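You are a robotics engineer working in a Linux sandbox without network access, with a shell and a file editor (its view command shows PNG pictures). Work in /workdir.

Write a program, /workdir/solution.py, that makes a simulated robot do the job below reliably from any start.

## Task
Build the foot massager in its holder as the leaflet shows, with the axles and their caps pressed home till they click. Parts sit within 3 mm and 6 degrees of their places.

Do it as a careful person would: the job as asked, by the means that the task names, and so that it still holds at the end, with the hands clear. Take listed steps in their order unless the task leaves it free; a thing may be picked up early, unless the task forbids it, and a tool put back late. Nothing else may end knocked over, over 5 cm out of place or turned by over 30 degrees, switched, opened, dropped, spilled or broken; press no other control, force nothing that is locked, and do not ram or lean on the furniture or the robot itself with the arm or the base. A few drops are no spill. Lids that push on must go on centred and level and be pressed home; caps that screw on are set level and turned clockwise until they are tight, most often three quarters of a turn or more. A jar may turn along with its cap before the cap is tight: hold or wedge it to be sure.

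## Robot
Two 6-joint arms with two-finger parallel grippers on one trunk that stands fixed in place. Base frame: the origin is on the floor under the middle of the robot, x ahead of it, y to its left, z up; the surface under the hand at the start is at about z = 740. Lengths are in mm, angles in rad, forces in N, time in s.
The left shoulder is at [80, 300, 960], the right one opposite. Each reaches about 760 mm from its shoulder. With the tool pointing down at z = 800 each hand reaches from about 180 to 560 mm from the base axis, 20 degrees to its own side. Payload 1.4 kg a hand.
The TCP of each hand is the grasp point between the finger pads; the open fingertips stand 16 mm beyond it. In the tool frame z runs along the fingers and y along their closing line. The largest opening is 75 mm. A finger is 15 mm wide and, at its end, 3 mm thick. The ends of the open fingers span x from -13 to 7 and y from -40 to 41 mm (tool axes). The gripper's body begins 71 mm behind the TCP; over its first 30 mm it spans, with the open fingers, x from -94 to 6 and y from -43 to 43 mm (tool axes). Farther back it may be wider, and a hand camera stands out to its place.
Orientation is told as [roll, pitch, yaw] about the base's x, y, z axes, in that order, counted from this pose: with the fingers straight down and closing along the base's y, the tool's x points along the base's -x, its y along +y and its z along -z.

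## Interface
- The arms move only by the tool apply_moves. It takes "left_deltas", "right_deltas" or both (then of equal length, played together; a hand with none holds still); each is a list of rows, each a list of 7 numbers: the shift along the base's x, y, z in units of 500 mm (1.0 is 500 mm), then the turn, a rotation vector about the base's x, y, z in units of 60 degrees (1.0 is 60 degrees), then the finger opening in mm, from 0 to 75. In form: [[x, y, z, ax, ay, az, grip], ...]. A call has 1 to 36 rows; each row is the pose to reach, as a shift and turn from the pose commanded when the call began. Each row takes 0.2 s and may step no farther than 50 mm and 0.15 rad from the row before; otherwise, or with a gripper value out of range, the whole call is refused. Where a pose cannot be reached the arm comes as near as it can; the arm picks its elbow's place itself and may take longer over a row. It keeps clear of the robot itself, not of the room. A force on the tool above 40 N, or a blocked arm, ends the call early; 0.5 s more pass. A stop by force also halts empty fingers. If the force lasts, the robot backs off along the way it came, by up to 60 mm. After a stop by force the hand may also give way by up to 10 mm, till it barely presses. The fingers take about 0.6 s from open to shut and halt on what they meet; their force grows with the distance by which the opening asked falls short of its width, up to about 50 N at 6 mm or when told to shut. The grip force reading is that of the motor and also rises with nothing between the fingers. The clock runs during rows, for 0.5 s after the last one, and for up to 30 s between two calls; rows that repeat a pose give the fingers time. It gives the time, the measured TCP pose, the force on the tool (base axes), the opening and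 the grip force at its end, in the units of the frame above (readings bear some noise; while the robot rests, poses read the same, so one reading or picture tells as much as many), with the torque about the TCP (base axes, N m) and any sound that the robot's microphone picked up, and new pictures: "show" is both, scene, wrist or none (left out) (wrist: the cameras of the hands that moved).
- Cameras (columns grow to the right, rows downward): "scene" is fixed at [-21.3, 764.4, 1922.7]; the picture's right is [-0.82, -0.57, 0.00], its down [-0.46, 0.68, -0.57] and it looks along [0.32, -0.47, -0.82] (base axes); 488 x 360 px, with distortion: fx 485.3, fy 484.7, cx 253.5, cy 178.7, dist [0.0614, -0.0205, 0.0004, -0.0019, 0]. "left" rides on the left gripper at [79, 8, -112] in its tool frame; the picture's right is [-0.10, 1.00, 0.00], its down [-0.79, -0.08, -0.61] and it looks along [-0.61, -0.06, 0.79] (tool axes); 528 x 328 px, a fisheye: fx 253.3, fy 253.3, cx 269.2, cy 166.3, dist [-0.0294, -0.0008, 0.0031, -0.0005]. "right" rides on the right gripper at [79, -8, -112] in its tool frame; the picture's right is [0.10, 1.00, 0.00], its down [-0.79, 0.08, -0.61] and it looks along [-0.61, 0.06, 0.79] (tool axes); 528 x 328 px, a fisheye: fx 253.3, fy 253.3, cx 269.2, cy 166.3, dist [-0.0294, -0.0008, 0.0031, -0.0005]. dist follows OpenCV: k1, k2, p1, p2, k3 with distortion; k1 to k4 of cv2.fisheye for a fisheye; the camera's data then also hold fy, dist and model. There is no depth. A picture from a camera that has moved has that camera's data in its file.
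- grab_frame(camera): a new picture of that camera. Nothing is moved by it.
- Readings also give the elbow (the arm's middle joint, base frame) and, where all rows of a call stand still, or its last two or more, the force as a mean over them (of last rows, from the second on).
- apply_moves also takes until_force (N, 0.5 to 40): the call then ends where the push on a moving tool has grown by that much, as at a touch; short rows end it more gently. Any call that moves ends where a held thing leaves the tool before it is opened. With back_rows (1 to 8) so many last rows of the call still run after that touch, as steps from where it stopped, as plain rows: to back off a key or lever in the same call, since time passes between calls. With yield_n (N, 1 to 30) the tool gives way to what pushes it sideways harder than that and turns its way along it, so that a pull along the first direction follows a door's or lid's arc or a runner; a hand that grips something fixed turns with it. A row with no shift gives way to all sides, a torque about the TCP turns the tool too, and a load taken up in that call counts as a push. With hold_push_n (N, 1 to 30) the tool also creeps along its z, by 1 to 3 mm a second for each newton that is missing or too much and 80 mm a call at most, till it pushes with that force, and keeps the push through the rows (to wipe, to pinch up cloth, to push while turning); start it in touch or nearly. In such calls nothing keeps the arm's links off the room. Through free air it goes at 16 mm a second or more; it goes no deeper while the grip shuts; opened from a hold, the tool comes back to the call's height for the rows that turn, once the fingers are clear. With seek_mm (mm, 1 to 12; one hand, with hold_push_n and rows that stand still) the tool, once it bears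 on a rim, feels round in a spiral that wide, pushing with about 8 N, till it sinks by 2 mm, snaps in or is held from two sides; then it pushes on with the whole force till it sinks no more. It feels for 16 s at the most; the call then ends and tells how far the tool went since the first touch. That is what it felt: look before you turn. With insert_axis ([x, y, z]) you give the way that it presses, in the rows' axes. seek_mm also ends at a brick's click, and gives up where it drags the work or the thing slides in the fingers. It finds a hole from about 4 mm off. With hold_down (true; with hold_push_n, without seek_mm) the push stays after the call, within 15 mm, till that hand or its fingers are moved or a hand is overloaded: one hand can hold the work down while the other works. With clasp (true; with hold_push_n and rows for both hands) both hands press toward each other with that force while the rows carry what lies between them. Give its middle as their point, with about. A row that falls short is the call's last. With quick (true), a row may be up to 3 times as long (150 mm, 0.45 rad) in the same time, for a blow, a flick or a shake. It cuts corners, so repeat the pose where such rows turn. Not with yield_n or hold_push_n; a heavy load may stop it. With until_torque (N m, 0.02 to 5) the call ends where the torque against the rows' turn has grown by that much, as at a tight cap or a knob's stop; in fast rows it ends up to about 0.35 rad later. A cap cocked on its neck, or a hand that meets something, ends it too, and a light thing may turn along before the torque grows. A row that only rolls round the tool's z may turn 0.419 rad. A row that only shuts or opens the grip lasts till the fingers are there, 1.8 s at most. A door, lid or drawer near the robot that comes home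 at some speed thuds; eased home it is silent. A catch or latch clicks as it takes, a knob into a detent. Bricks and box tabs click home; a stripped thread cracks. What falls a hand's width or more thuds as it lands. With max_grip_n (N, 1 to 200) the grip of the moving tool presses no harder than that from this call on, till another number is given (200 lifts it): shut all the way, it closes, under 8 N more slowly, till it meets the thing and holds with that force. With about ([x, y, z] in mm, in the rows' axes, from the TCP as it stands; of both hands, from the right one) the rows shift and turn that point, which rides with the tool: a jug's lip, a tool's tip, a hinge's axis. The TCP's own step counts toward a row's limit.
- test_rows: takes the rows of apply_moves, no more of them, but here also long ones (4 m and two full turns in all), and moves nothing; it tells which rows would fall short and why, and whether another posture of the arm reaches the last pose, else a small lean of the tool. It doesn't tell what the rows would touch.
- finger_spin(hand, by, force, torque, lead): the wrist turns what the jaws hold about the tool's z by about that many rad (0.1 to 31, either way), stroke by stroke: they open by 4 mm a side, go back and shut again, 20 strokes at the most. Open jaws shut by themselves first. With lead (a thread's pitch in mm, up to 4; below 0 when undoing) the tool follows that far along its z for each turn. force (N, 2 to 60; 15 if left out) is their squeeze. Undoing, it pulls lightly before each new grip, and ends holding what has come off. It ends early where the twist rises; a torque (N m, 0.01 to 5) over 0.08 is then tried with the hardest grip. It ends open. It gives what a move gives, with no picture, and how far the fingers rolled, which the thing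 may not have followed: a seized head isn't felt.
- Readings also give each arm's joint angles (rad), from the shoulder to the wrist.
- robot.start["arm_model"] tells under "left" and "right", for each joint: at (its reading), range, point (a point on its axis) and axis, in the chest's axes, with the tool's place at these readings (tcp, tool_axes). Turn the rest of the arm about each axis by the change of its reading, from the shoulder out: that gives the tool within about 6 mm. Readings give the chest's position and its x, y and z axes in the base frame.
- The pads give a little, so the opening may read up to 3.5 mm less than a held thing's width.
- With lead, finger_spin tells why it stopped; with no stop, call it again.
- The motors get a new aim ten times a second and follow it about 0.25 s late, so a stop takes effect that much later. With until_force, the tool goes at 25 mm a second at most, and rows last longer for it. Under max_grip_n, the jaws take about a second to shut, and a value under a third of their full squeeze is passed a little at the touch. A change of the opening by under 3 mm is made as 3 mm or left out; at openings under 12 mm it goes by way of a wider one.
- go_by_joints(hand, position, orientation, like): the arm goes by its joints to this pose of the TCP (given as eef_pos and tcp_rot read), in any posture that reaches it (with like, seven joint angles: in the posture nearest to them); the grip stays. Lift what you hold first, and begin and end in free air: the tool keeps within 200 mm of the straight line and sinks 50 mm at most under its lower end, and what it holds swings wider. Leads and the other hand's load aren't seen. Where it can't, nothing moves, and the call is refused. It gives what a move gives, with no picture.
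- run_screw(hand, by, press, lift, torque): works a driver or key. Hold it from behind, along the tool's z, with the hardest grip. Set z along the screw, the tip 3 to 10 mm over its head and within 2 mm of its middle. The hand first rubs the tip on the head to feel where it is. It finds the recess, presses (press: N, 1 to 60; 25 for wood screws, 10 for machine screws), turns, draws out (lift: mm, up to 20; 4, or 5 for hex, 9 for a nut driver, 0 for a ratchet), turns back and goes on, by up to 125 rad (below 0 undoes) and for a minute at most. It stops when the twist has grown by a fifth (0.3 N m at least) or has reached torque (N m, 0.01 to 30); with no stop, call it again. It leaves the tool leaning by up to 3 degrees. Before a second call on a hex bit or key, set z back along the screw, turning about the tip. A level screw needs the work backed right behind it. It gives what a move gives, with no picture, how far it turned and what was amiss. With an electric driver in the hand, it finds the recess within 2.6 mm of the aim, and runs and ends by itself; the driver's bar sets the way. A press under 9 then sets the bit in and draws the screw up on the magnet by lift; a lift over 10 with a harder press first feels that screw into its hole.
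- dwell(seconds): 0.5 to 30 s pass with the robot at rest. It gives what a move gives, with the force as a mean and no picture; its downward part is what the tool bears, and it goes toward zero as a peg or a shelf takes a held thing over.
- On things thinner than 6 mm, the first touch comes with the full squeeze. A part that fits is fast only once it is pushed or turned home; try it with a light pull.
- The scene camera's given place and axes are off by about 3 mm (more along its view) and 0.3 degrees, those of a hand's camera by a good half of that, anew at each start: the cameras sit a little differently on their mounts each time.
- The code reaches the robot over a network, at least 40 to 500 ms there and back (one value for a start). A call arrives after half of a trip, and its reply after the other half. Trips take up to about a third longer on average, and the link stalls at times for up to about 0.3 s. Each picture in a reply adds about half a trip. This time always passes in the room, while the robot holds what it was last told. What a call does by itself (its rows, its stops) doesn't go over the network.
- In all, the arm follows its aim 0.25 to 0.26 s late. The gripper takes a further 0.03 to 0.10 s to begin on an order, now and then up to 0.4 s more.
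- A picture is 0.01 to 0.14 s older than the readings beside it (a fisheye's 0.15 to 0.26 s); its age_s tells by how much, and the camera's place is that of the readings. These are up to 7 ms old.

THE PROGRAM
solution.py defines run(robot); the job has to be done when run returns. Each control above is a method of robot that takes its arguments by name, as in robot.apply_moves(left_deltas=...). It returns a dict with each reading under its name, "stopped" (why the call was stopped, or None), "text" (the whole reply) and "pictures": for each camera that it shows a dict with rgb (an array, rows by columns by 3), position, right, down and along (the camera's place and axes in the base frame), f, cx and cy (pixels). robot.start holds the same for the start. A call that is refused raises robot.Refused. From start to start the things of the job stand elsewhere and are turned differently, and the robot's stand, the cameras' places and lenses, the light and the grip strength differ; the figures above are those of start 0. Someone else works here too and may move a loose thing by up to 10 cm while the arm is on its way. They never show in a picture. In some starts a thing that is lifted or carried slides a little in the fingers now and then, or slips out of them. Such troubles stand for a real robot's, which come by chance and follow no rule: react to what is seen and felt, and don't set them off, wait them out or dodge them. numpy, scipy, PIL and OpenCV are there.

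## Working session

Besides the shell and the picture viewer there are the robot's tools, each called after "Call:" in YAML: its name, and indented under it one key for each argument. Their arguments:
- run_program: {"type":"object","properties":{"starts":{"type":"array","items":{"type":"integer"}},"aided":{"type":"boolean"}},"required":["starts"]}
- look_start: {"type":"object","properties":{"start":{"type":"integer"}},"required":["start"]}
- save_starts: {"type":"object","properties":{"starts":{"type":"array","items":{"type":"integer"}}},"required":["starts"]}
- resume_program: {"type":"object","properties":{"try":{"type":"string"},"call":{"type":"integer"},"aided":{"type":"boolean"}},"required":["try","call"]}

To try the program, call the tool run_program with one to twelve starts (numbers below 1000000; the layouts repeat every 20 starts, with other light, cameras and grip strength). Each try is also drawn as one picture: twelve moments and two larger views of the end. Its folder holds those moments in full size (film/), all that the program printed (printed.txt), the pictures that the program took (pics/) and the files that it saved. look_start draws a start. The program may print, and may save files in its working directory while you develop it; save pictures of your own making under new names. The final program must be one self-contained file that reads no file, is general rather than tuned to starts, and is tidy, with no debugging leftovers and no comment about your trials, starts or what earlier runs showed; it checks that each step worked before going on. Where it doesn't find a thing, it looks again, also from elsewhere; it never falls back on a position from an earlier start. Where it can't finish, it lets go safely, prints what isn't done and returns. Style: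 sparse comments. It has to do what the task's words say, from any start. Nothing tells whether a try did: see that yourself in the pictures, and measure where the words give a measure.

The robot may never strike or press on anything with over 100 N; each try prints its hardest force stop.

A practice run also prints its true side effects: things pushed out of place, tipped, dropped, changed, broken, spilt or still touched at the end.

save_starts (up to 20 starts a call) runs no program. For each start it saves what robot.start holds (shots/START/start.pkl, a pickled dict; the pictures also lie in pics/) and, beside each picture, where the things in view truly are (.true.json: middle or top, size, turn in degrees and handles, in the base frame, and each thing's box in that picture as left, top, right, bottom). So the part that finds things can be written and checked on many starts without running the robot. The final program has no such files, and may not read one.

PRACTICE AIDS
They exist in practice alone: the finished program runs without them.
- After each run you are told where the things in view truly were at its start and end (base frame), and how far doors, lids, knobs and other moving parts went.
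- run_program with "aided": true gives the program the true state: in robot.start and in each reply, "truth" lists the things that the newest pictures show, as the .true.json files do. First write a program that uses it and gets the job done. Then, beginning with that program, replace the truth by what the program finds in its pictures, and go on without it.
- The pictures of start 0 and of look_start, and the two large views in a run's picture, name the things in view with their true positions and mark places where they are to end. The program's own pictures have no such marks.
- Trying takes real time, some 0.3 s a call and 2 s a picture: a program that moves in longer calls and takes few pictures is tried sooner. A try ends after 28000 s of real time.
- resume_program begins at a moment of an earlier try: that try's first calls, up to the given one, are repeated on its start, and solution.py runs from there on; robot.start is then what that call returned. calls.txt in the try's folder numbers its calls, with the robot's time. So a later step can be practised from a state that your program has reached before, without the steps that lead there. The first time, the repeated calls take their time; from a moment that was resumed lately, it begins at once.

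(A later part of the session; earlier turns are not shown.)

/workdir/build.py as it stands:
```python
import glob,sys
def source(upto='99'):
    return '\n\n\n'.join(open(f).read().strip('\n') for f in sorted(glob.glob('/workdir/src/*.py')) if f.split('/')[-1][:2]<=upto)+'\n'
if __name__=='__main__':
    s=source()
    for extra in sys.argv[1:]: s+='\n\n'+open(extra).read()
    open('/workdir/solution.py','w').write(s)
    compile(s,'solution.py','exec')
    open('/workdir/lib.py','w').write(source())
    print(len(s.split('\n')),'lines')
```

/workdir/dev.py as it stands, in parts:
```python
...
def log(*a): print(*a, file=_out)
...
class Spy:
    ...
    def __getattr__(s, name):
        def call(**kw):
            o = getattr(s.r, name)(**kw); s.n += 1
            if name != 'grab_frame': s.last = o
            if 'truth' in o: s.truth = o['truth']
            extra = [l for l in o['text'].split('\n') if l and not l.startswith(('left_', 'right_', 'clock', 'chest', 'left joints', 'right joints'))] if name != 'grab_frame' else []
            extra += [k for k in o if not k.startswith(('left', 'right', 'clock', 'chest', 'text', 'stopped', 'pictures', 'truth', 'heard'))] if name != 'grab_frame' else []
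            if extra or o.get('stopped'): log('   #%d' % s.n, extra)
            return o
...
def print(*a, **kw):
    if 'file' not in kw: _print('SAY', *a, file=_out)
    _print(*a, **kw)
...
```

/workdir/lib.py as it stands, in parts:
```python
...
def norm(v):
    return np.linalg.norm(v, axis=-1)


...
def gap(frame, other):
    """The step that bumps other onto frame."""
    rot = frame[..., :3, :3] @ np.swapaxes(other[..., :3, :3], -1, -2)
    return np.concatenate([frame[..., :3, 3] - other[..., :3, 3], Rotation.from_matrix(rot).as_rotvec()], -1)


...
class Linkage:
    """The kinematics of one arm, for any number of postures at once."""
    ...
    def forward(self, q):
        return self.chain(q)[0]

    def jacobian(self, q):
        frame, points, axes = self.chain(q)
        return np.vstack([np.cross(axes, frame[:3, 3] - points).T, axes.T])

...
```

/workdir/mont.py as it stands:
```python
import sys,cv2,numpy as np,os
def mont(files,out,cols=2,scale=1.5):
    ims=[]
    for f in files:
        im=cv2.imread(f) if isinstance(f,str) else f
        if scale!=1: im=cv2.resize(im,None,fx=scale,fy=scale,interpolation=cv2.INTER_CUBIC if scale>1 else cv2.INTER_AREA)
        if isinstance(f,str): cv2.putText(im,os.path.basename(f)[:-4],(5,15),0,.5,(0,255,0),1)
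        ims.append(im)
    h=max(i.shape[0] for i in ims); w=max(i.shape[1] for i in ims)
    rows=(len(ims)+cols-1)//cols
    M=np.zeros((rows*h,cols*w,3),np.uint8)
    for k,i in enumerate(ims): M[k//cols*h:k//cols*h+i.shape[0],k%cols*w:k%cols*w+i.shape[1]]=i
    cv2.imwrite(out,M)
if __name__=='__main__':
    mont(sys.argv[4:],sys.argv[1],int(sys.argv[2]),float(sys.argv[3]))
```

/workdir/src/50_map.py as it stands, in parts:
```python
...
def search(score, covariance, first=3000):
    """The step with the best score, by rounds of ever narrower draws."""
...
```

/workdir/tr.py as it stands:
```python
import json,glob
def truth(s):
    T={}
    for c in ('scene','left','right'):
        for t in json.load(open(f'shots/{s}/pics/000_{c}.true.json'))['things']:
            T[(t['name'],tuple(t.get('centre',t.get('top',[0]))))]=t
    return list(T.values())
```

```bash
cd /workdir && cat > lg.py <<'E'
import sys,re
run,s=sys.argv[1],sys.argv[2]; a=int(sys.argv[3]) if len(sys.argv)>3 else 0; b=int(sys.argv[4]) if len(sys.argv)>4 else 99999
opts=sys.argv[5] if len(sys.argv)>5 else ''
n=0
for l in open(f'/workdir/runs/{int(run):03d}_start{s}/log.txt'):
    m=re.search(r'#(\d+)|CHECKPOINT (\d+)',l)
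    if m: n=int(m.group(1) or m.group(2))
    if not a<=n<=b: continue
    if l.startswith('  look') and 'l' not in opts: continue
    if l.startswith('  settle') and 's' not in opts: continue
    if l.startswith('    ') and not l.startswith('   #'): continue
    if 'heard: thud' in l and len(l)<28 and 't' not in opts: continue
    if l.startswith(('  width','CHECK')) and 'q' in opts: continue
    print(re.sub(r' +',' ',l.rstrip())[:230])
E
for s in 1 2 4 5 6 7; do tail -1 runs/018_start$s/log.txt; done; python3 lg.py 18 4 0 99 l; python3 lg.py 18 5 0 200; python3 lg.py 18 7 0 100
```

```text
END wall 1752 cpu 100
END wall 1968 cpu 120
END wall 35 cpu 5
END wall 1431 cpu 47
END wall 618 cpu 54
END wall 1129 cpu 36
 look #5 scene moved [0. 0. 0.] 0.00deg sup 0.1s
 MAP #5 +axl[ 525. -400.] +axl[ 507. -444.] +axl[ 526. -400.] +axl[ 544. -356.]
 look #7 left moved [6.5 2.7 3.2] 2.17deg sup 9000 0.1s
 look #9 left moved [0.8 1. 0.8] 0.37deg sup 5000 0.1s
 look #11 left moved [ 0. -0.2 0. ] 0.15deg sup 0000 0.1s
 look #13 left moved [-0.2 0.2 -0.2] 0.17deg sup 0 0.1s
 look #15 right moved [-3.5 -6.3 -0.3] 3.69deg sup 9999 0.2s
 look #17 right moved [ 0.7 -1.9 0.3] 0.76deg sup 9999 0.1s
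 look #19 right moved [-0.9 2.7 -0.6] 1.20deg sup 9990 0.1s
 MAP #19 18
 look #21 right moved [ 1.2 -1.2 -1.3] 0.67deg sup 935949099899008 0.4s
 MAP #21 +mid[ 399. -128.]
 look #22 scene moved [-1.7 -0.6 1.4] 0.20deg sup 9998090990090009956 0.3s
 MAP #22 +rib[505. 296.] +rib[456. 101.] +rib[497. 175.] +rib[268. 210.] +kno[315. 8.]
CHECKPOINT 22 clock 48.8 wall 34 cpu 5
 look #23 scene moved [-0. 0. -0.5] 0.03deg sup 999809099009000994608054 0.4s
Traceback (most recent call last):
 File "solution.py", line 1699, in run
 File "solution.py", line 1559, in build
 File "solution.py", line 1526, in mount
 File "solution.py", line 1663, in outer
 File "solution.py", line 1375, in fetch
 File "solution.py", line 1338, in loose
 File "solution.py", line 1320, in holder
IndexError: list index out of range

SAY FAILED list index out of range
END wall 35 cpu 5
 MAP #5 23
CHECKPOINT 22 clock 46.2 wall 35 cpu 7
PLAN #23 the axle at -14 mm over hole 3 right [ 501. -169. 748.] [ 0.46 0.73 -0.5 ]
 width 8.8 in hand [75.26 -0.74 47.46] [-0.88 0. -0.48]
 dipped #42 [-0.5 1.3 -1.8] F [-3.7 -3.2 2. ]
 #47 ['heard: snap']
 pressed #48 True [ -4.1 0.7 -13.2] 1.4 F [-0.7 0.3 -0.9]
CHECKPOINT 50 clock 96.8 wall 89 cpu 11
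PLAN #51 the axle at -14 mm over hole 2 right [ 497. -121. 748.] [ 0.3 0.81 -0.5 ]
 width 8.7 in hand [63.6 -0.92 41.32] [-0.87 0. -0.5 ]
 dipped #73 [-0.9 0.9 -3.1] F [-2.3 -2.6 2.2]
 #79 ['heard: snap']
 pressed #80 True [ -1.9 0.8 -13.2] 1.3 F [ 0. 0.8 -0.2]
CHECKPOINT 82 clock 147.0 wall 151 cpu 15
PLAN #83 the axle at -14 mm over hole 1 right [494. -73. 748.] [ 0.46 0.73 -0.5 ]
 width 8.7 in hand [68.23 -0.19 42.01] [-0.87 -0.01 -0.49]
 dipped #104 [-0.8 0.3 -2.5] F [-2. -1.5 3. ]
 #111 ['heard: snap', 'stops so far: 1', 'stopped in row 5 (right hand): the arm was blocked; the commanded pose is now the measured one', 'stops so far']
SAY Trying again: the right arm was stopped (stopped in row 5 (right hand): the arm was blocked; the commanded pose is now the measured one).
 #112 ['stops so far: 1', 'stops so far']
 #113 ['stops so far: 1', 'stops so far']
 #114 ['stops so far: 1', 'stops so far']
 #115 ['stops so far: 1', 'stops so far']
 #116 ['stops so far: 1', 'stops so far']
 #119 ['stops so far: 1', 'stops so far']
 #120 ['stops so far: 1', 'stops so far']
 #123 ['stops so far: 1', 'stops so far']
 #124 ['stops so far: 1', 'stops so far']
 #125 ['stops so far: 1', 'stops so far']
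 #126 ['stops so far: 1', 'stops so far']
 #127 ['stops so far: 1', 'stops so far']
 #128 ['stops so far: 1', 'stops so far']
 #129 ['stops so far: 1', 'stops so far']
 #130 ['stops so far: 1', 'stops so far']
 #131 ['stops so far: 1', 'stops so far']
 #132 ['stops so far: 1', 'stops so far']
 #133 ['stops so far: 1', 'stops so far']
 #134 ['stops so far: 1', 'stops so far']
 #135 ['stops so far: 1', 'stops so far']
 #136 ['stops so far: 1', 'stops so far']
 #139 ['stops so far: 1', 'stops so far']
 #140 ['stops so far: 1', 'stops so far']
 #141 ['stops so far: 1', 'stops so far']
 #142 ['stops so far: 1', 'stops so far']
 #143 ['stops so far: 1', 'stops so far']
 #144 ['stops so far: 1', 'stops so far']
 #145 ['stops so far: 1', 'stops so far']
 #146 ['stops so far: 1', 'stops so far']
 #147 ['stops so far: 1', 'stops so far']
 #148 ['stops so far: 1', 'stops so far']
 #149 ['stops so far: 1', 'stops so far']
 #150 ['stops so far: 1', 'stops so far']
 #151 ['stops so far: 1', 'stops so far']
 #152 ['stops so far: 1', 'stops so far']
 #155 ['stops so far: 1', 'stops so far']
 #156 ['stops so far: 1', 'stops so far']
 #157 ['stops so far: 1', 'stops so far']
 #158 ['stops so far: 1', 'stops so far']
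 #159 ['stops so far: 1', 'stops so far']
 #160 ['stops so far: 1', 'stops so far']
 #161 ['stops so far: 1', 'stops so far']
 #162 ['stops so far: 1', 'stops so far']
 #163 ['stops so far: 1', 'stops so far']
 #164 ['stops so far: 1', 'stops so far']
 #165 ['stops so far: 1', 'stops so far']
 #166 ['stops so far: 1', 'stops so far']
 #167 ['stops so far: 1', 'stops so far']
 #168 ['stops so far: 1', 'stops so far']
 #171 ['stops so far: 1', 'stops so far']
 #172 ['stops so far: 1', 'stops so far']
 #173 ['stops so far: 1', 'stops so far']
 #174 ['stops so far: 1', 'stops so far']
 #175 ['stops so far: 1', 'stops so far']
 #176 ['stops so far: 1', 'stops so far']
 #177 ['stops so far: 1', 'stops so far']
 #178 ['stops so far: 1', 'stops so far']
 #179 ['stops so far: 1', 'stops so far']
 #180 ['stops so far: 1', 'stops so far']
 #181 ['stops so far: 1', 'stops so far']
 #182 ['stops so far: 1', 'stops so far']
 #183 ['stops so far: 1', 'stops so far']
 #184 ['stops so far: 1', 'stops so far']
 #185 ['stops so far: 1', 'stops so far']
 dipped #185 [-3.8 7. -2.2] F [-4.1 -3.3 7.3]
 #186 ['stops so far: 1', 'stops so far']
 #187 ['stops so far: 1', 'stops so far']
 #188 ['stops so far: 1', 'stops so far']
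 #189 ['stops so far: 1', 'stops so far']
 #190 ['stops so far: 1', 'stops so far']
 #191 ['stops so far: 1', 'stops so far']
 #192 ['stops so far: 2', 'stopped in row 5 (right hand): the arm was blocked; the commanded pose is now the measured one', 'stops so far']
SAY Trying again: the right arm was stopped (stopped in row 5 (right hand): the arm was blocked; the commanded pose is now the measured one).
 #193 ['stops so far: 2', 'stops so far']
 #194 ['stops so far: 2', 'stops so far']
 #195 ['stops so far: 2', 'stops so far']
 #196 ['stops so far: 2', 'stops so far']
 #197 ['stops so far: 2', 'stops so far']
 #198 ['stops so far: 2', 'stops so far']
 #199 ['stops so far: 2', 'stops so far']
 MAP #5 22
 MAP #7 +rib[420. 410.]
CHECKPOINT 22 clock 50.3 wall 38 cpu 7
PLAN #23 the axle at -14 mm over hole 3 right [ 626. -202. 748.] [ 0.58 -0.64 -0.5 ]
 width 8.9 in hand [74.11 -3.3 48.8 ] [-0.87 -0. -0.49]
 dipped #50 [ 0.1 0.8 -3.8] F [-1.6 0. 2.2]
 #55 ['heard: snap', 'stops so far: 1', 'stopped in row 7 (right hand): the arm was blocked; the commanded pose is now the measured one', 'stops so far']
SAY Trying again: the right arm was stopped (stopped in row 7 (right hand): the arm was blocked; the commanded pose is now the measured one).
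 #56 ['stops so far: 1', 'stops so far']
 #57 ['stops so far: 1', 'stops so far']
 #58 ['stops so far: 1', 'stops so far']
 #59 ['stops so far: 1', 'stops so far']
 #60 ['stops so far: 1', 'stops so far']
 #63 ['stops so far: 1', 'stops so far']
 #64 ['stops so far: 1', 'stops so far']
 #67 ['stops so far: 1', 'stops so far']
 #68 ['stops so far: 1', 'stops so far']
 #69 ['stops so far: 1', 'stops so far']
 #70 ['stops so far: 1', 'stops so far']
 #71 ['stops so far: 1', 'stops so far']
 #72 ['stops so far: 1', 'stops so far']
 #73 ['stops so far: 1', 'stops so far']
 #74 ['stops so far: 1', 'stops so far']
 #75 ['stops so far: 1', 'stops so far']
 #76 ['stops so far: 1', 'stops so far']
 #77 ['stops so far: 1', 'stops so far']
 #78 ['stops so far: 1', 'stops so far']
 #79 ['stops so far: 1', 'stops so far']
 #80 ['stops so far: 1', 'stops so far']
 #83 ['stops so far: 1', 'stops so far']
 #84 ['stops so far: 1', 'stops so far']
 #85 ['stops so far: 1', 'stops so far']
 #86 ['stops so far: 1', 'stops so far']
 #87 ['stops so far: 1', 'stops so far']
 #88 ['stops so far: 1', 'stops so far']
 #89 ['stops so far: 1', 'stops so far']
 #90 ['stops so far: 1', 'stops so far']
 #91 ['stops so far: 1', 'stops so far']
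 #92 ['stops so far: 1', 'stops so far']
 #93 ['stops so far: 1', 'stops so far']
 #94 ['stops so far: 1', 'stops so far']
 #95 ['stops so far: 1', 'stops so far']
 #96 ['stops so far: 1', 'stops so far']
 #99 ['stops so far: 1', 'stops so far']
 #100 ['stops so far: 1', 'stops so far']
```

```bash
cd /workdir && sed -i "s/^    if l.startswith('  look')/    l=re.sub(r\"'stops so far(: \\\\d+)?',? ?\",'',l)\n    if l.rstrip().endswith(' []'): continue\n&/" lg.py && sed -i "s/'left joints', 'right joints'))\]/'left joints', 'right joints', 'stops so'))]/; s/'truth', 'heard'))\]/'truth', 'heard', 'stops so'))]/" dev.py && grep -E '^(10[5-9]|11[01]) ' runs/018_start5/moves.txt | sed 's/  */ /g' | cut -c1-260; echo; grep -E '^(5[1-5]) ' runs/018_start7/moves.txt | sed 's/  */ /g'| cut -c1-260; echo;  grep -E '^(4[5-7]|7[7-9]) ' runs/018_start5/moves.txt | sed 's/  */ /g'| cut -c1-260; ls runs/018_start4/pics | head; grep -E '^(55|54) ' runs/018_start7/calls.txt | cut -c1-300
```

```text
105 right 5 daim [ -0.9 14.4 34.7 113. 41.9 -0.8] dq [ 1.1 2.4 0.6 4.3 4.3 -1. ] lag [ -1. 46. 33. 113. 40. 0.] F [0.7 1.2 4.3] tau [-0.38 2.59 2.22 1.11 0.39 0.07] q [ 0.75 0.6 1.94 -0.3 0.89 -0.41]
106 right 4 daim [ 0. 24.2 16.8 58.5 22. -0.5] dq [ 0.1 3.7 1.4 6.6 3. -0.4] lag [ -1. 66. 48. 165. 59. -0.] F [1.2 1.7 8.2] tau [-0.56 4.26 3.51 1.68 0.6 0.07] q [ 0.75 0.6 1.94 -0.3 0.9 -0.42]
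107 right 4 daim [ 0. 24.2 16.8 58.5 22. -0.5] dq [ 0.2 6.8 2. 3. 3.6 -5.4] lag [ -1. 84. 63. 220. 77. 5.] F [ 0.5 1.9 11.7] tau [-0.43 6.16 4.79 2.23 0.79 0.05] q [ 0.75 0.61 1.94 -0.3 0.9 -0.42]
108 right 4 daim [ 0. 24.2 16.8 58.5 22. -0.5] dq [ 1.8 3.2 5.1 2.1 0.5 -3.6] lag [ -3. 105. 75. 276. 99. 8.] F [ 1.7 3.6 14.2] tau [-0.36 7.47 5.89 2.75 0.92 0.07] q [ 0.75 0.61 1.95 -0.29 0.9 -0.42]
109 right 4 daim [ 0. 24.2 16.8 58.5 22. -0.5] dq [ 1.6 3.7 1.6 2.7 -0.1 -5.3] lag [ -5. 125. 90. 332. 121. 13.] F [ 0. 3. 18.4] tau [-0.63 9.23 7.06 3.27 1.2 0.09] q [ 0.75 0.61 1.95 -0.29 0.9 -0.43]
110 right 3 daim [ 0. 24.2 16.8 58.5 22. -0.5] dq [ 0.1 12.2 0.3 0.5 -1.6 -5.4] lag [ -5. 137. 107. 390. 144. 17.] F [-0.2 4. 19.8] tau [-0.91 10.42 7.99 3.72 1.45 0.12] q [ 0.75 0.62 1.95 -0.29 0.9 -0.43]
111 right 3 daim [ 10.1 -151.2 -111.7 -411.3 -136.2 -31.4] dq [ 5.2 -13.9 -5.1 -21. 8.3 -14. ] lag [0. 0. 0. 0. 0. 0.] F [-0.5 -1.2 2.9] tau [-1.03 11.13 9.01 4.04 1.27 0.05] q [ 0.75 0.61 1.94 -0.31 0.91 -0.45]

51 right 7 daim [ 0.9 26.1 39.1 144.6 13.3 -1.9] dq [ 0.5 3. 2. 5. 0.2 -1.8] lag [ -0. 56. 38. 143. 13. 0.] F [1.2 1.6 5.2] tau [-0.25 3.18 2.56 1.36 0.16 0.01] q [ 0.65 0.82 1.55 -0.29 1.35 -0.07]
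52 right 5 daim [ 0. 29.6 20. 74.1 6.6 -0.9] dq [-0.1 7.4 2.2 2. -0.4 -1.7] lag [ -0. 78. 56. 215. 20. 1.] F [2.9 2.8 7.5] tau [0.03 5.54 4.79 2.5 0.07 0.06] q [ 0.65 0.83 1.56 -0.28 1.35 -0.07]
53 right 5 daim [ 0. 29.6 20. 74.1 6.6 -0.9] dq [ 0.5 4.8 0. 1.1 -0. -1.3] lag [ -1. 103. 76. 288. 27. 1.] F [ 0.4 0.9 12.4] tau [-0.06 7.12 5.42 2.74 0.21 -0. ] q [ 0.65 0.83 1.56 -0.28 1.35 -0.07]
54 right 5 daim [ 0. 29.6 20. 74.1 6.6 -0.9] dq [ 1.2 2.6 7.3 2.3 0.4 -0.1] lag [ -2. 130. 88. 360. 33. 1.] F [ 2.9 2. 15.2] tau [-0.3 9.47 7.25 3.64 0.32 0.06] q [ 0.65 0.84 1.56 -0.28 1.35 -0.07]
55 right 5 daim [ 2.2 -135.4 -79.4 -397.4 -31.2 -2.3] dq [ 0.1 -5.2 8.9 -37.2 1.7 -1.6] lag [0. 0. 0. 0. 0. 0.] F [-1.2 -1.8 -0.8] tau [-0.21 11.56 8.7 4.26 0.28 0. ] q [ 0.65 0.83 1.57 -0.32 1.35 -0.07]

45 right 4 daim [ 0. 28. 18.8 63. 18.7 -0.8] dq [-1. 9. 4.4 5.4 3.4 -4.9] lag [ -1. 99. 70. 234. 66. 4.] F [ 0.3 1.6 12.4] tau [-0.56 6.7 4.93 2.27 0.74 -0.01] q [ 0.87 0.79 1.57 -0.16 0.97 -0.33]
46 right 4 daim [ 0. 28. 18.8 63. 18.7 -0.8] dq [ 1.3 4.9 4.3 1.4 0.4 -2.3] lag [ -2. 122. 84. 296. 84. 5.] F [ 0.5 1.6 14.2] tau [-0.4 9. 6.61 3.02 0.85 0.07] q [ 0.88 0.8 1.57 -0.16 0.97 -0.33]
47 right 4 daim [ 0. 28. 18.8 63. 18.7 -0.8] dq [ 1.9 8.8 2.5 -3.8 -0.1 -6.8] lag [ -4. 141. 100. 363. 103. 11.] F [ 2.2 6.2 16.2] tau [-0.61 10.1 7.99 3.77 0.93 0.1 ] q [ 0.88 0.81 1.57 -0.16 0.97 -0.34]
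77 right 4 daim [ 0. 26.1 17.5 59.8 20.8 -0.7] dq [ 2. 3.4 6.6 -0.4 1. -0.1] lag [ -4. 115. 77. 286. 94. 9.] F [ 1.9 3.7 14. ] tau [-0.47 7.96 6.28 2.93 0.86 0.09] q [ 0.82 0.72 1.76 -0.24 0.93 -0.38]
78 right 4 daim [ 0. 26.1 17.5 59.8 20.8 -0.7] dq [1.1 5. 0. 0.2 0.4 0.3] lag [ -5. 136. 94. 346. 114. 8.] F [ 1.8 2. 19.4] tau [-0.55 10.03 7.65 3.49 1.07 0.06] q [ 0.82 0.73 1.76 -0.24 0.94 -0.38]
79 right 4 daim [ 0. 26.1 17.5 59.8 20.8 -0.7] dq [ 2.1 10.9 0.1 -3.9 5.4 -4.8] lag [ -7. 151. 112. 410. 130. 12.] F [ 4.1 6.2 19.4] tau [-0.72 11.43 9.1 4.22 1.2 0.1 ] q [ 0.82 0.74 1.76 -0.24 0.94 -0.39]
000_left.json
000_left.png
000_right.json
000_right.png
000_scene.json
000_scene.png
007_scene.json
007_scene.png
010_left.json
010_left.png
54 106.2 s apply_moves
55 108.8 s apply_moves
```

View /workdir/runs/018_start4/o022_scene.jpg

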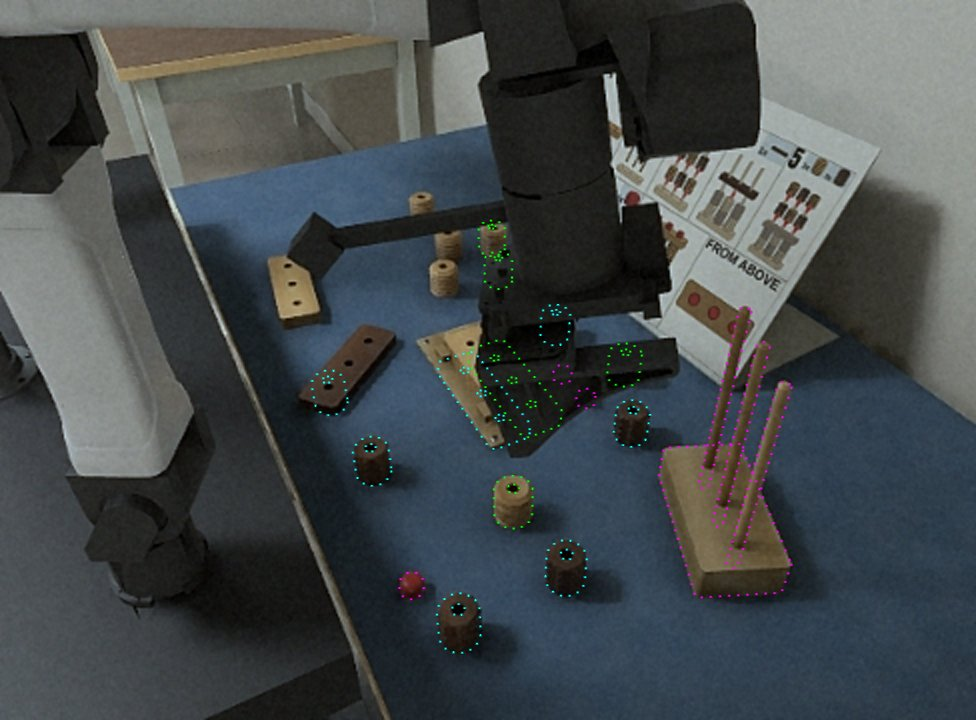

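```bash
cd /workdir && python3 - <<'E'
import pickle,numpy as np
for s in range(20):
    st=pickle.load(open(f'shots/{s}/start.pkl','rb')); p=st['pictures']['scene']
    print(s,np.round(p['position']),np.round(p['along'],2), end=' | ')
    if s%2: print()
E
python3 mont.py v/a.png 2 1.0 runs/018_start4/pics/007_scene.png runs/018_start4/pics/000_scene.png
```

```text
0 [ -21.  764. 1923.] [ 0.32 -0.47 -0.82] | 1 [ 203. -615. 1426.] [ 0.25  0.7  -0.67] | 
2 [  85. -278. 1775.] [ 0.24  0.32 -0.92] | 3 [ 108.  692. 1442.] [ 0.25 -0.72 -0.64] | 
4 [ 112. -751. 1374.] [ 0.36  0.68 -0.64] | 5 [  30. -307. 1700.] [ 0.34  0.42 -0.84] | 
6 [ 280. -164. 1834.] [ 0.19 -0.   -0.98] | 7 [-325.  789. 2287.] [ 0.46 -0.39 -0.8 ] | 
8 [  83. 1135. 1673.] [ 0.23 -0.72 -0.66] | 9 [ -68. -676. 1371.] [ 0.45  0.68 -0.58] | 
10 [ 121.  547. 1939.] [ 0.25 -0.49 -0.84] | 11 [ -40. -432. 1675.] [ 0.37  0.53 -0.76] | 
12 [ 317. -336. 1828.] [ 0.16  0.28 -0.95] | 13 [  96.  343. 1598.] [ 0.36 -0.44 -0.82] | 
14 [ 167.   63. 1807.] [ 0.2  -0.04 -0.98] | 15 [  15.  -59. 1777.] [ 0.38  0.03 -0.92] | 
16 [ 195. -738. 1427.] [ 0.23  0.74 -0.63] | 17 [  34.  707. 1477.] [ 0.47 -0.56 -0.68] | 
18 [  99. -771. 1514.] [ 0.31  0.57 -0.76] | 19 [  94. -891. 1528.] [ 0.26  0.65 -0.71] | 
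```

View /workdir/v/a.png

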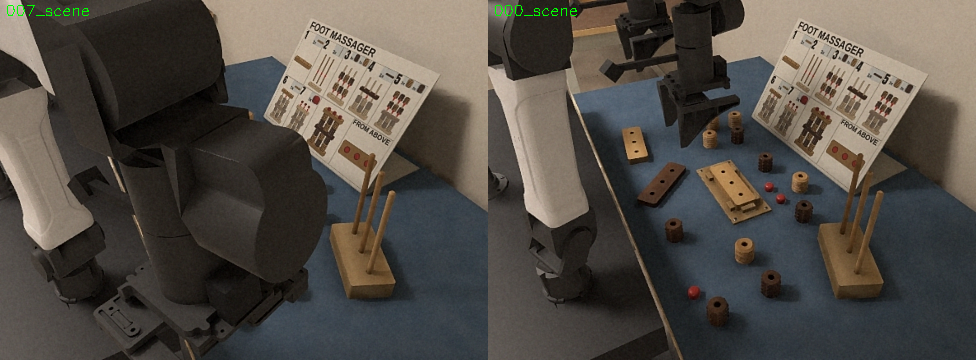

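```bash
cd /workdir && cat > an10.py <<'E'
from dbg import *
import re,glob
def parse(f):
    out=[]
    for l in open(f):
        v=[np.array(x.split(),float) for x in re.findall(r'\[([^\]]*)\]',l)]
        w=l.split(); out.append((int(w[0]),w[1],int(w[2]),*v))
    return out
if __name__=='__main__':
  ok=[]
  for d in sorted(glob.glob('runs/01[78]_start*')):
    m=parse(d+'/moves.txt')
    for i,(n,side,k,da,dq,lag,F,tau,q) in enumerate(m):
        Lk=Linkage(-1 if side=='left' else 1)
        def meas(q,lag):
            g=gap(Lk.forward(q+lag/1000),Lk.forward(q)); return np.r_[norm(g[:3]),norm(g[3:])*1000,np.abs(lag).max()].round()
        if abs(lag).max()>330: ok.append(meas(q,lag))
        p=m[i-1]
        if i and abs(lag).max()==0 and abs(p[5]).max()>200 and abs(da).max()>200:
            print(d[5:],n,k,'last ok',meas(p[8],p[5]),'blocked',meas(p[8],p[5]+p[3]),p[5]+p[3],'tau',tau[1:4])
  ok=np.array(ok)
  for k in range(3): print(ok[np.argsort(-ok[:,k])[:4]])
E
python3 an10.py
```

```text
018_start1 660 3 last ok [185. 648. 361.] blocked [210. 749. 416.] [ -1.  191.6 141.4 415.5  34.7   1.6] tau [14.21 10.5   4.02]
018_start2 655 2 last ok [165. 629. 297.] blocked [182. 706. 332.] [ -5.  213.3 154.9 332.1 -87.2  -0.6] tau [17.2  12.63  3.8 ]
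018_start5 111 3 last ok [190. 660. 390.] blocked [218. 761. 448.] [ -5.  161.2 123.8 448.5 166.   16.5] tau [11.13  9.01  4.04]
018_start5 192 3 last ok [189. 632. 353.] blocked [217. 730. 408.] [  1.  159.9 141.5 408.2 199.9 -11.2] tau [15.72  9.83  3.88]
018_start5 275 3 last ok [191. 637. 360.] blocked [219. 735. 416.] [  1.  159.  142.6 416.  197.5 -14.1] tau [16.17 10.24  4.15]
018_start5 359 3 last ok [191. 640. 362.] blocked [219. 739. 418.] [ -1.  159.  143.5 418.4 198.8 -14.1] tau [16.28  9.78  3.98]
018_start5 443 3 last ok [191. 655. 384.] blocked [219. 755. 442.] [  2.  157.9 136.4 442.2 201.4 -12.1] tau [15.78  9.73  4.24]
018_start5 526 3 last ok [191. 648. 380.] blocked [218. 748. 438.] [  0.  153.8 142.2 438.2 202.6 -20.4] tau [16.6  10.32  4.57]
018_start5 607 3 last ok [189. 648. 380.] blocked [217. 747. 438.] [  0.  154.7 139.  438.2 203.7 -18.5] tau [15.97  9.07  4.04]
018_start5 691 3 last ok [191. 665. 406.] blocked [219. 766. 466.] [  0.  154.7 135.  466.5 194.1 -21.4] tau [16.3   9.55  4.56]
018_start7 55 5 last ok [193. 579. 360.] blocked [232. 703. 434.] [ -2.  159.6 108.  434.1  39.6   0.1] tau [11.56  8.7   4.26]
018_start7 134 4 last ok [190. 540. 285.] blocked [226. 658. 354.] [ -1.  151.6 151.8 353.5  46.9  -4.9] tau [14.27  9.16  3.81]
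018_start7 215 4 last ok [190. 550. 308.] blocked [227. 669. 377.] [  0.  140.3 151.7 377.4  45.7 -12.1] tau [14.78  9.49  4.05]
018_start7 294 4 last ok [197. 561. 310.] blocked [236. 682. 382.] [  0.  137.7 164.9 382.2  45.5 -19. ] tau [14.74  9.81  4.41]
018_start7 375 5 last ok [208. 597. 348.] blocked [249. 726. 427.] [ -2.  135.7 165.9 426.9  37.3 -17.1] tau [14.3   9.95  4.82]
018_start7 456 5 last ok [182. 516. 308.] blocked [228. 654. 396.] [ -1.  117.3 141.1 396.    4.5  -1.2] tau [12.68  6.52  3.91]
018_start7 497 5 last ok [185. 534. 330.] blocked [231. 674. 420.] [ -1.  114.9 138.7 420.1   6.4  -7.2] tau [12.4   8.25  4.66]
018_start7 575 5 last ok [189. 544. 335.] blocked [237. 688. 431.] [ -1.  127.  129.9 430.9   3.  -16.3] tau [12.11  7.89  4.85]
[[208. 692. 410.]
 [208. 597. 348.]
 [193. 579. 360.]
 [193. 619. 363.]]
[[208. 692. 410.]
 [191. 665. 406.]
 [190. 660. 390.]
 [191. 655. 384.]]
[[208. 692. 410.]
 [191. 665. 406.]
 [190. 660. 390.]
 [191. 655. 384.]]
```

```bash
cd /workdir && python3 lg.py 18 1 0 9999 q | grep -v 'seated\|dipped' | cut -c1-150 | head -40; python3 lg.py 18 1 570 9999 s
```

```text
 MAP #5 23
PLAN #23 the axle at -14 mm over hole 3 left [ 532. -150. 748.] [ 0.47 -0.73 -0.5 ]
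 #58 ['heard: snap']
 pressed #59 True [ 0.5 0.4 -13.5] 0.6 F [ 0. -0.5 -0.8]
PLAN #62 the axle at -14 mm over hole 2 right [ 557. -190. 748.] [ 0.72 -0.48 -0.5 ]
 #100 ['heard: snap']
 pressed #101 True [ -1.1 -0.4 -13.6] 0.6 F [ 0.5 0.6 -0.6]
PLAN #104 the axle at -14 mm over hole 1 right [ 583. -231. 748.] [ 0.81 -0.32 -0.5 ]
 #130 ['heard: snap']
 pressed #131 True [ -3.9 0.5 -14.3] 1.0 F [0. 0. 0.4]
PLAN #138 the ribbed roller at 0 mm over hole 3 left [ 308. -174. 740.] [ 0.37 -0.44 -0.82]
PLAN #160 the knobbed roller at 0 mm over hole 2 left [547. 437. 740.] [ 0.55 0.17 -0.82]
PLAN #184 the ribbed roller at 0 mm over hole 1 left [601. 255. 740.] [ 0.32 -0.7 -0.64]
PLAN #215 the knobbed roller at 42 mm over hole 3 left [ 428. -112. 740.] [ 0.65 -0.4 -0.64]
PLAN #241 the ribbed roller at 42 mm over hole 2 left [577. 189. 740.] [ 0.47 -0.34 -0.82]
PLAN #265 the knobbed roller at 42 mm over hole 1 right [256. 202. 740.] [ 0.17 0.68 -0.71]
PLAN #296 the middle rail at 84 mm over hole 2 left [276. 65. 740.] [-0.44 -0.46 -0.77]
PLAN #325 the knobbed roller at 98 mm over hole 3 left [ 243. -144. 740.] [-0.12 -0.76 -0.64]
PLAN #349 the ribbed roller at 98 mm over hole 2 left [377. 376. 740.] [ 0.14 0.56 -0.82]
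PLAN #377 the knobbed roller at 98 mm over hole 1 right [548. -55. 740.] [ 0.26 0.51 -0.82]
PLAN #412 the ribbed roller at 140 mm over hole 3 left [581. 99. 740.] [ 0.19 -0.74 -0.64]
PLAN #436 the knobbed roller at 140 mm over hole 2 left [384. 306. 740.] [ 0.31 -0.56 -0.77]
PLAN #468 the ribbed roller at 140 mm over hole 1 left [465. 244. 740.] [ 0.16 -0.62 -0.77]
PLAN #523 the end board at 182 mm over hole 2 left [257. 433. 740.] [-0.26 0.59 -0.77]
PLAN #561 the cap at 200 mm over hole 3 left [321. -86. 740.] [ 0.4 -0.5 -0.77]
RELAY to [ 320. -140. 740.]
PLAN #576 the cap at 200 mm over hole 3 left [ 321. -143. 740.] [ 0.43 -0.47 -0.77]
 pressed #606 False [ 2.3 12.5 -11.3] 3.6 F [ 1.6 -0.8 2.4]
 #622 ['heard: thud', 'stopped in row 4 (left hand): the held thing left the tool; the commanded pose is now the measured one']
SAY Trying again: the left arm was stopped (stopped in row 4 (left hand): the held thing left the tool; the commanded pose is now the measured one).
PLAN #625 the cap at 200 mm over hole 3 right [ 367. -285. 740.] [ 0.31 0.7 -0.64]
 #660 ['stopped in row 5 (right hand): the arm was blocked (hand on something outside); the commanded pose is now the measured one', ]
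SAY Trying again: the right arm was stopped (stopped in row 5 (right hand): the arm was blocked (hand on something outside); the commanded pose is now
RELAY to [ 350. -200. 740.]
SAY Trying again: the right arm was held back.
Traceback (most recent call last):
 File "solution.py", line 1531, in mount
 File "solution.py", line 1413, in leave
 File "solution.py", line 1365, in go
 File "solution.py", line 1110, in travel
 settle #572 1 1 calls [-0.2 -1.3 -5.6 -0.1 0.1 -0.4] -> [-0. 2.2 -1.3 0.6 0.1 0.1]
CHECKPOINT 575 clock 1010.1 wall 1224 cpu 85
PLAN #576 the cap at 200 mm over hole 3 left [ 321. -143. 740.] [ 0.43 -0.47 -0.77]
 settle #581 1 1 calls [-1.3 1.9 -1.6 0.6 0.1 -0.1] -> [-1. 0.5 -1. 0.3 -0.1 -0.1]
 width 20.2 in hand [ 9.4 -1.49 17.99] [-0.63 -0.01 -0.78]
 settle #595 2 2 calls [-0.4 -2.1 0.9 0.1 -0.2 -0. ] -> [ 0.3 -0.2 0.4 0.3 -0. 0.6]
 dipped #596 [-0.4 0.5 -3. ] F [-1.3 1.3 2.3]
 pressed #606 False [ 2.3 12.5 -11.3] 3.6 F [ 1.6 -0.8 2.4]
 settle #616 5 5 calls [ 0.3 -1.7 -3.6 0.3 0.6 -0. ] -> [-0.3 -0.3 0.2 0.5 0. -0.2]
 settle #620 2 2 calls [-0.8 -0.3 -0. 0.6 -0. 0. ] -> [-0.4 0.2 1.8 0.4 -0.3 -0.1]
 dipped #621 [-0. -0.3 -0. ] F [-3. 1.3 2.8]
 #622 ['heard: thud', 'stopped in row 4 (left hand): the held thing left the tool; the commanded pose is now the measured one']
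SAY Trying again: the left arm was stopped (stopped in row 4 (left hand): the held thing left the tool; the commanded pose is now the measured one).
CHECKPOINT 624 clock 1088.3 wall 1530 cpu 91
PLAN #625 the cap at 200 mm over hole 3 right [ 367. -285. 740.] [ 0.31 0.7 -0.64]
 settle #631 2 2 calls [ 4.8 -0.5 0.3 -0.5 -2. -0.5] -> [ 2.2 -0.5 -0.1 -0.7 -1.3 -0.5]
 width 20.9 in hand [ 9.08 -2.25 17.57] [-0.76 0.03 -0.65]
 settle #649 5 5 calls [-3.4 3.2 3.1 -1.1 0.4 0. ] -> [-0.5 0.7 -0.2 -0.4 -0.1 -0.6]
 settle #652 1 1 calls [ 0.1 0.5 -0.5 -0.8 -0.2 0. ] -> [ 0.4 0.5 -0.2 -0.7 -0.1 -0.8]
 dipped #653 [-0.2 0.9 -2.8] F [-1.5 -1.3 1. ]
 #660 ['stopped in row 5 (right hand): the arm was blocked (hand on something outside); the commanded pose is now the measured one', ]
SAY Trying again: the right arm was stopped (stopped in row 5 (right hand): the arm was blocked (hand on something outside); the commanded pose is now the measured one).
RELAY to [ 350. -200. 740.]
SAY Trying again: the right arm was held back.
Traceback (most recent call last):
 File "solution.py", line 1531, in mount
 File "solution.py", line 1413, in leave
 File "solution.py", line 1365, in go
 File "solution.py", line 1110, in travel
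 File "solution.py", line 1011, in drive
<run_path>.Trouble: the right arm was held back

During handling of the above exception, another exception occurred:

Traceback (most recent call last):
 File "solution.py", line 1699, in run
 File "solution.py", line 1559, in build
 File "solution.py", line 1534, in mount
 File "solution.py", line 1519, in recover
 File "solution.py", line 1403, in lift
 File "solution.py", line 1017, in glide
 File "solution.py", line 1011, in drive
<run_path>.Trouble: the right arm was held back

SAY FAILED the right arm was held back
END wall 1752 cpu 100
```

```bash
cd /workdir && cat > mv.py <<'E'
import sys
from an10 import *
m=parse(f'runs/{int(sys.argv[1]):03d}_start{sys.argv[2]}/moves.txt')
for n,side,k,da,dq,lag,F,tau,q in m:
    if int(sys.argv[3])<=n<=int(sys.argv[4]):
        Lk=Linkage(-1 if side=='left' else 1); f=Lk.forward(q)
        print(n,side[0],k,'dq',dq.round().astype(int),'lag',lag.astype(int),'dTCP',(Lk.jacobian(q)@dq/1000)[:3].round(1),'F',F)
E
python3 mv.py 18 1 595 608; python3 lg.py 18 1 585 623 l | grep look; python3 lg.py 18 2 600 700 | grep -v 'held back'; ls runs/018_start1/o6[0-2]*
```

```text
595 l 5 dq [-2  8  0  0 -7  0] lag [ 1 -1 -1  0  2  0] dTCP [-0.1 -0.5 -2.8] F [ 1.2  0.5 -0.2]
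596 l 6 dq [ 0 24  3 -3 -1  0] lag [ 0 34 -3  3  1  0] dTCP [  0.6  -0.4 -10.1] F [-1.3  1.3  2.3]
597 l 4 dq [ 0 11  2  3  2 -2] lag [ 0 27 31 64 32  3] dTCP [-0.6  0.8 -5.2] F [ 1.5 -0.2  7.6]
598 l 2 dq [0 1 4 7 3 2] lag [ 0 45 44 91 46  2] dTCP [-2.3  1.1 -2.5] F [ 2.3 -0.7 10. ]
599 l 2 dq [-1  0  2  4  0 -2] lag [  1  64  58 121  63   4] dTCP [-1.2  0.7 -1.1] F [ 0.   0.  14.1]
600 l 2 dq [0 2 1 0 0 0] lag [  1  81  74 154  79   4] dTCP [-0.3  0.  -1. ] F [ 0.1 -0.3 17.1]
601 l 2 dq [2 0 7 1 0 0] lag [ -1 100  84 186  97   5] dTCP [-2.1 -0.  -2.6] F [-0.8  0.2 20.8]
602 l 2 dq [-1 10  1  6  0  0] lag [  0 109  99 214 114   6] dTCP [-1.2  0.8 -4.4] F [ 2.2 -0.7 23.1]
603 l 2 dq [ 0  1  1 24 -3  0] lag [  0 127 115 224 134   7] dTCP [-5.7  1.2 -1.9] F [ 1.5 -1.5 27.9]
604 l 2 dq [ 1  2  2 10  0  0] lag [ -1 145 130 247 151   7] dTCP [-2.6  0.4 -1.6] F [ 1.5 -1.9 31.4]
605 l 2 dq [0 0 3 9 0 0] lag [ -1 164 144 272 168   7] dTCP [-2.9  0.9 -1.7] F [ 2.6 -1.5 35.5]
606 l 11 dq [ -2 -17 -17 -23  -8   2] lag [ 1  4  5 -9  7 -1] dTCP [ 8.  -3.2 13.9] F [ 1.6 -0.8  2.4]
607 l 6 dq [  3 -10 -62  17  14  -9] lag [  8 -24 -25  25  17 -16] dTCP [ 9.4 -1.6 22.1] F [ 0.4  0.1 -2.3]
608 l 2 dq [ -3 -32  46 -46   0   0] lag [  0 -23  12 -25  -4   3] dTCP [-0.7  1.3  0.7] F [ 4.6 -0.7  2.6]
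 look #589 left moved [-0. -0.5 0.3] 0.28deg sup 99945409979689596564984 load [10.5 -1.5 17. ] [-35.4 -0.1 -44.7] 0.92 0.5s
 look #589 right moved [-0.4 0.7 -0. ] 0.12deg sup 99945409979689596564984 0.5s
 look #593 left moved [ 0.4 -0.3 -0.5] 0.04deg sup 99925409979689597553984 load [10.6 -1.5 16.8] [-35.4 -0.4 -44.7] 1.00 0.5s
 look #593 right moved [ 0. -0.1 0. ] 0.03deg sup 99925409979689597553984 0.5s
 look #611 left moved [ 0.6 -0.4 0.8] 0.19deg sup 59820303005070493503974 load [10.7 -1.5 16.6] [-35.1 -0.3 -44.9] 0.58 0.5s
 look #611 right moved [-0. -0.2 -0.1] 0.03deg sup 59820303005070493503974 0.6s
 look #618 left moved [ 0.2 -0.4 0.1] 0.14deg sup 49820302005080491502974 load [10.7 -1.4 16.4] [-35. -0.3 -45. ] 0.58 0.5s
 look #618 right moved [ 0.1 -0.2 -0. ] 0.05deg sup 49820302005080491502974 0.6s
 dipped #628 [ 1.4 1.2 -3.5] F [-1.1 -0.2 1.7]
 pressed #638 False [ -1.4 3.3 -11.2] 2.0 F [ 0.2 -1.9 2. ]
 dipped #646 [-0.5 -0.3 -4.6] F [-2.5 -2.7 0.9]
 #655 ['stopped in row 4 (right hand): the arm was blocked (hand on something outside); the commanded pose is now the measured one', ]
SAY Trying again: the right arm was stopped (stopped in row 4 (right hand): the arm was blocked (hand on something outside); the commanded pose is now the measured one).
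RELAY to [230. 205. 740.]
RELAY to [230. 205. 740.]
CHECKPOINT 679 clock 1140.5 wall 1845 cpu 97
PLAN #680 the cap at 200 mm over hole 3 right [229. 202. 740.] [ 0.08 0.76 -0.64]
runs/018_start1/o611_left.jpg
runs/018_start1/o611_right.jpg
runs/018_start1/o618_left.jpg
runs/018_start1/o618_right.jpg
runs/018_start1/o625_scene.jpg
runs/018_start1/o627_right.jpg
runs/018_start1/o629_right.jpg
```

```bash
cd /workdir && python3 - <<'E'
import cv2,numpy as np
ims=[]
for n in (593,611):
    row=[]
    for s in ('left','right'):
        im=cv2.imread(f'runs/018_start1/o{n}_{s}.jpg'); row.append(cv2.resize(im,None,fx=0.75,fy=0.75,interpolation=cv2.INTER_AREA))
    ims.append(np.hstack(row))
cv2.imwrite('v/a.png',np.vstack(ims))
E
```

```text
(no output)
```

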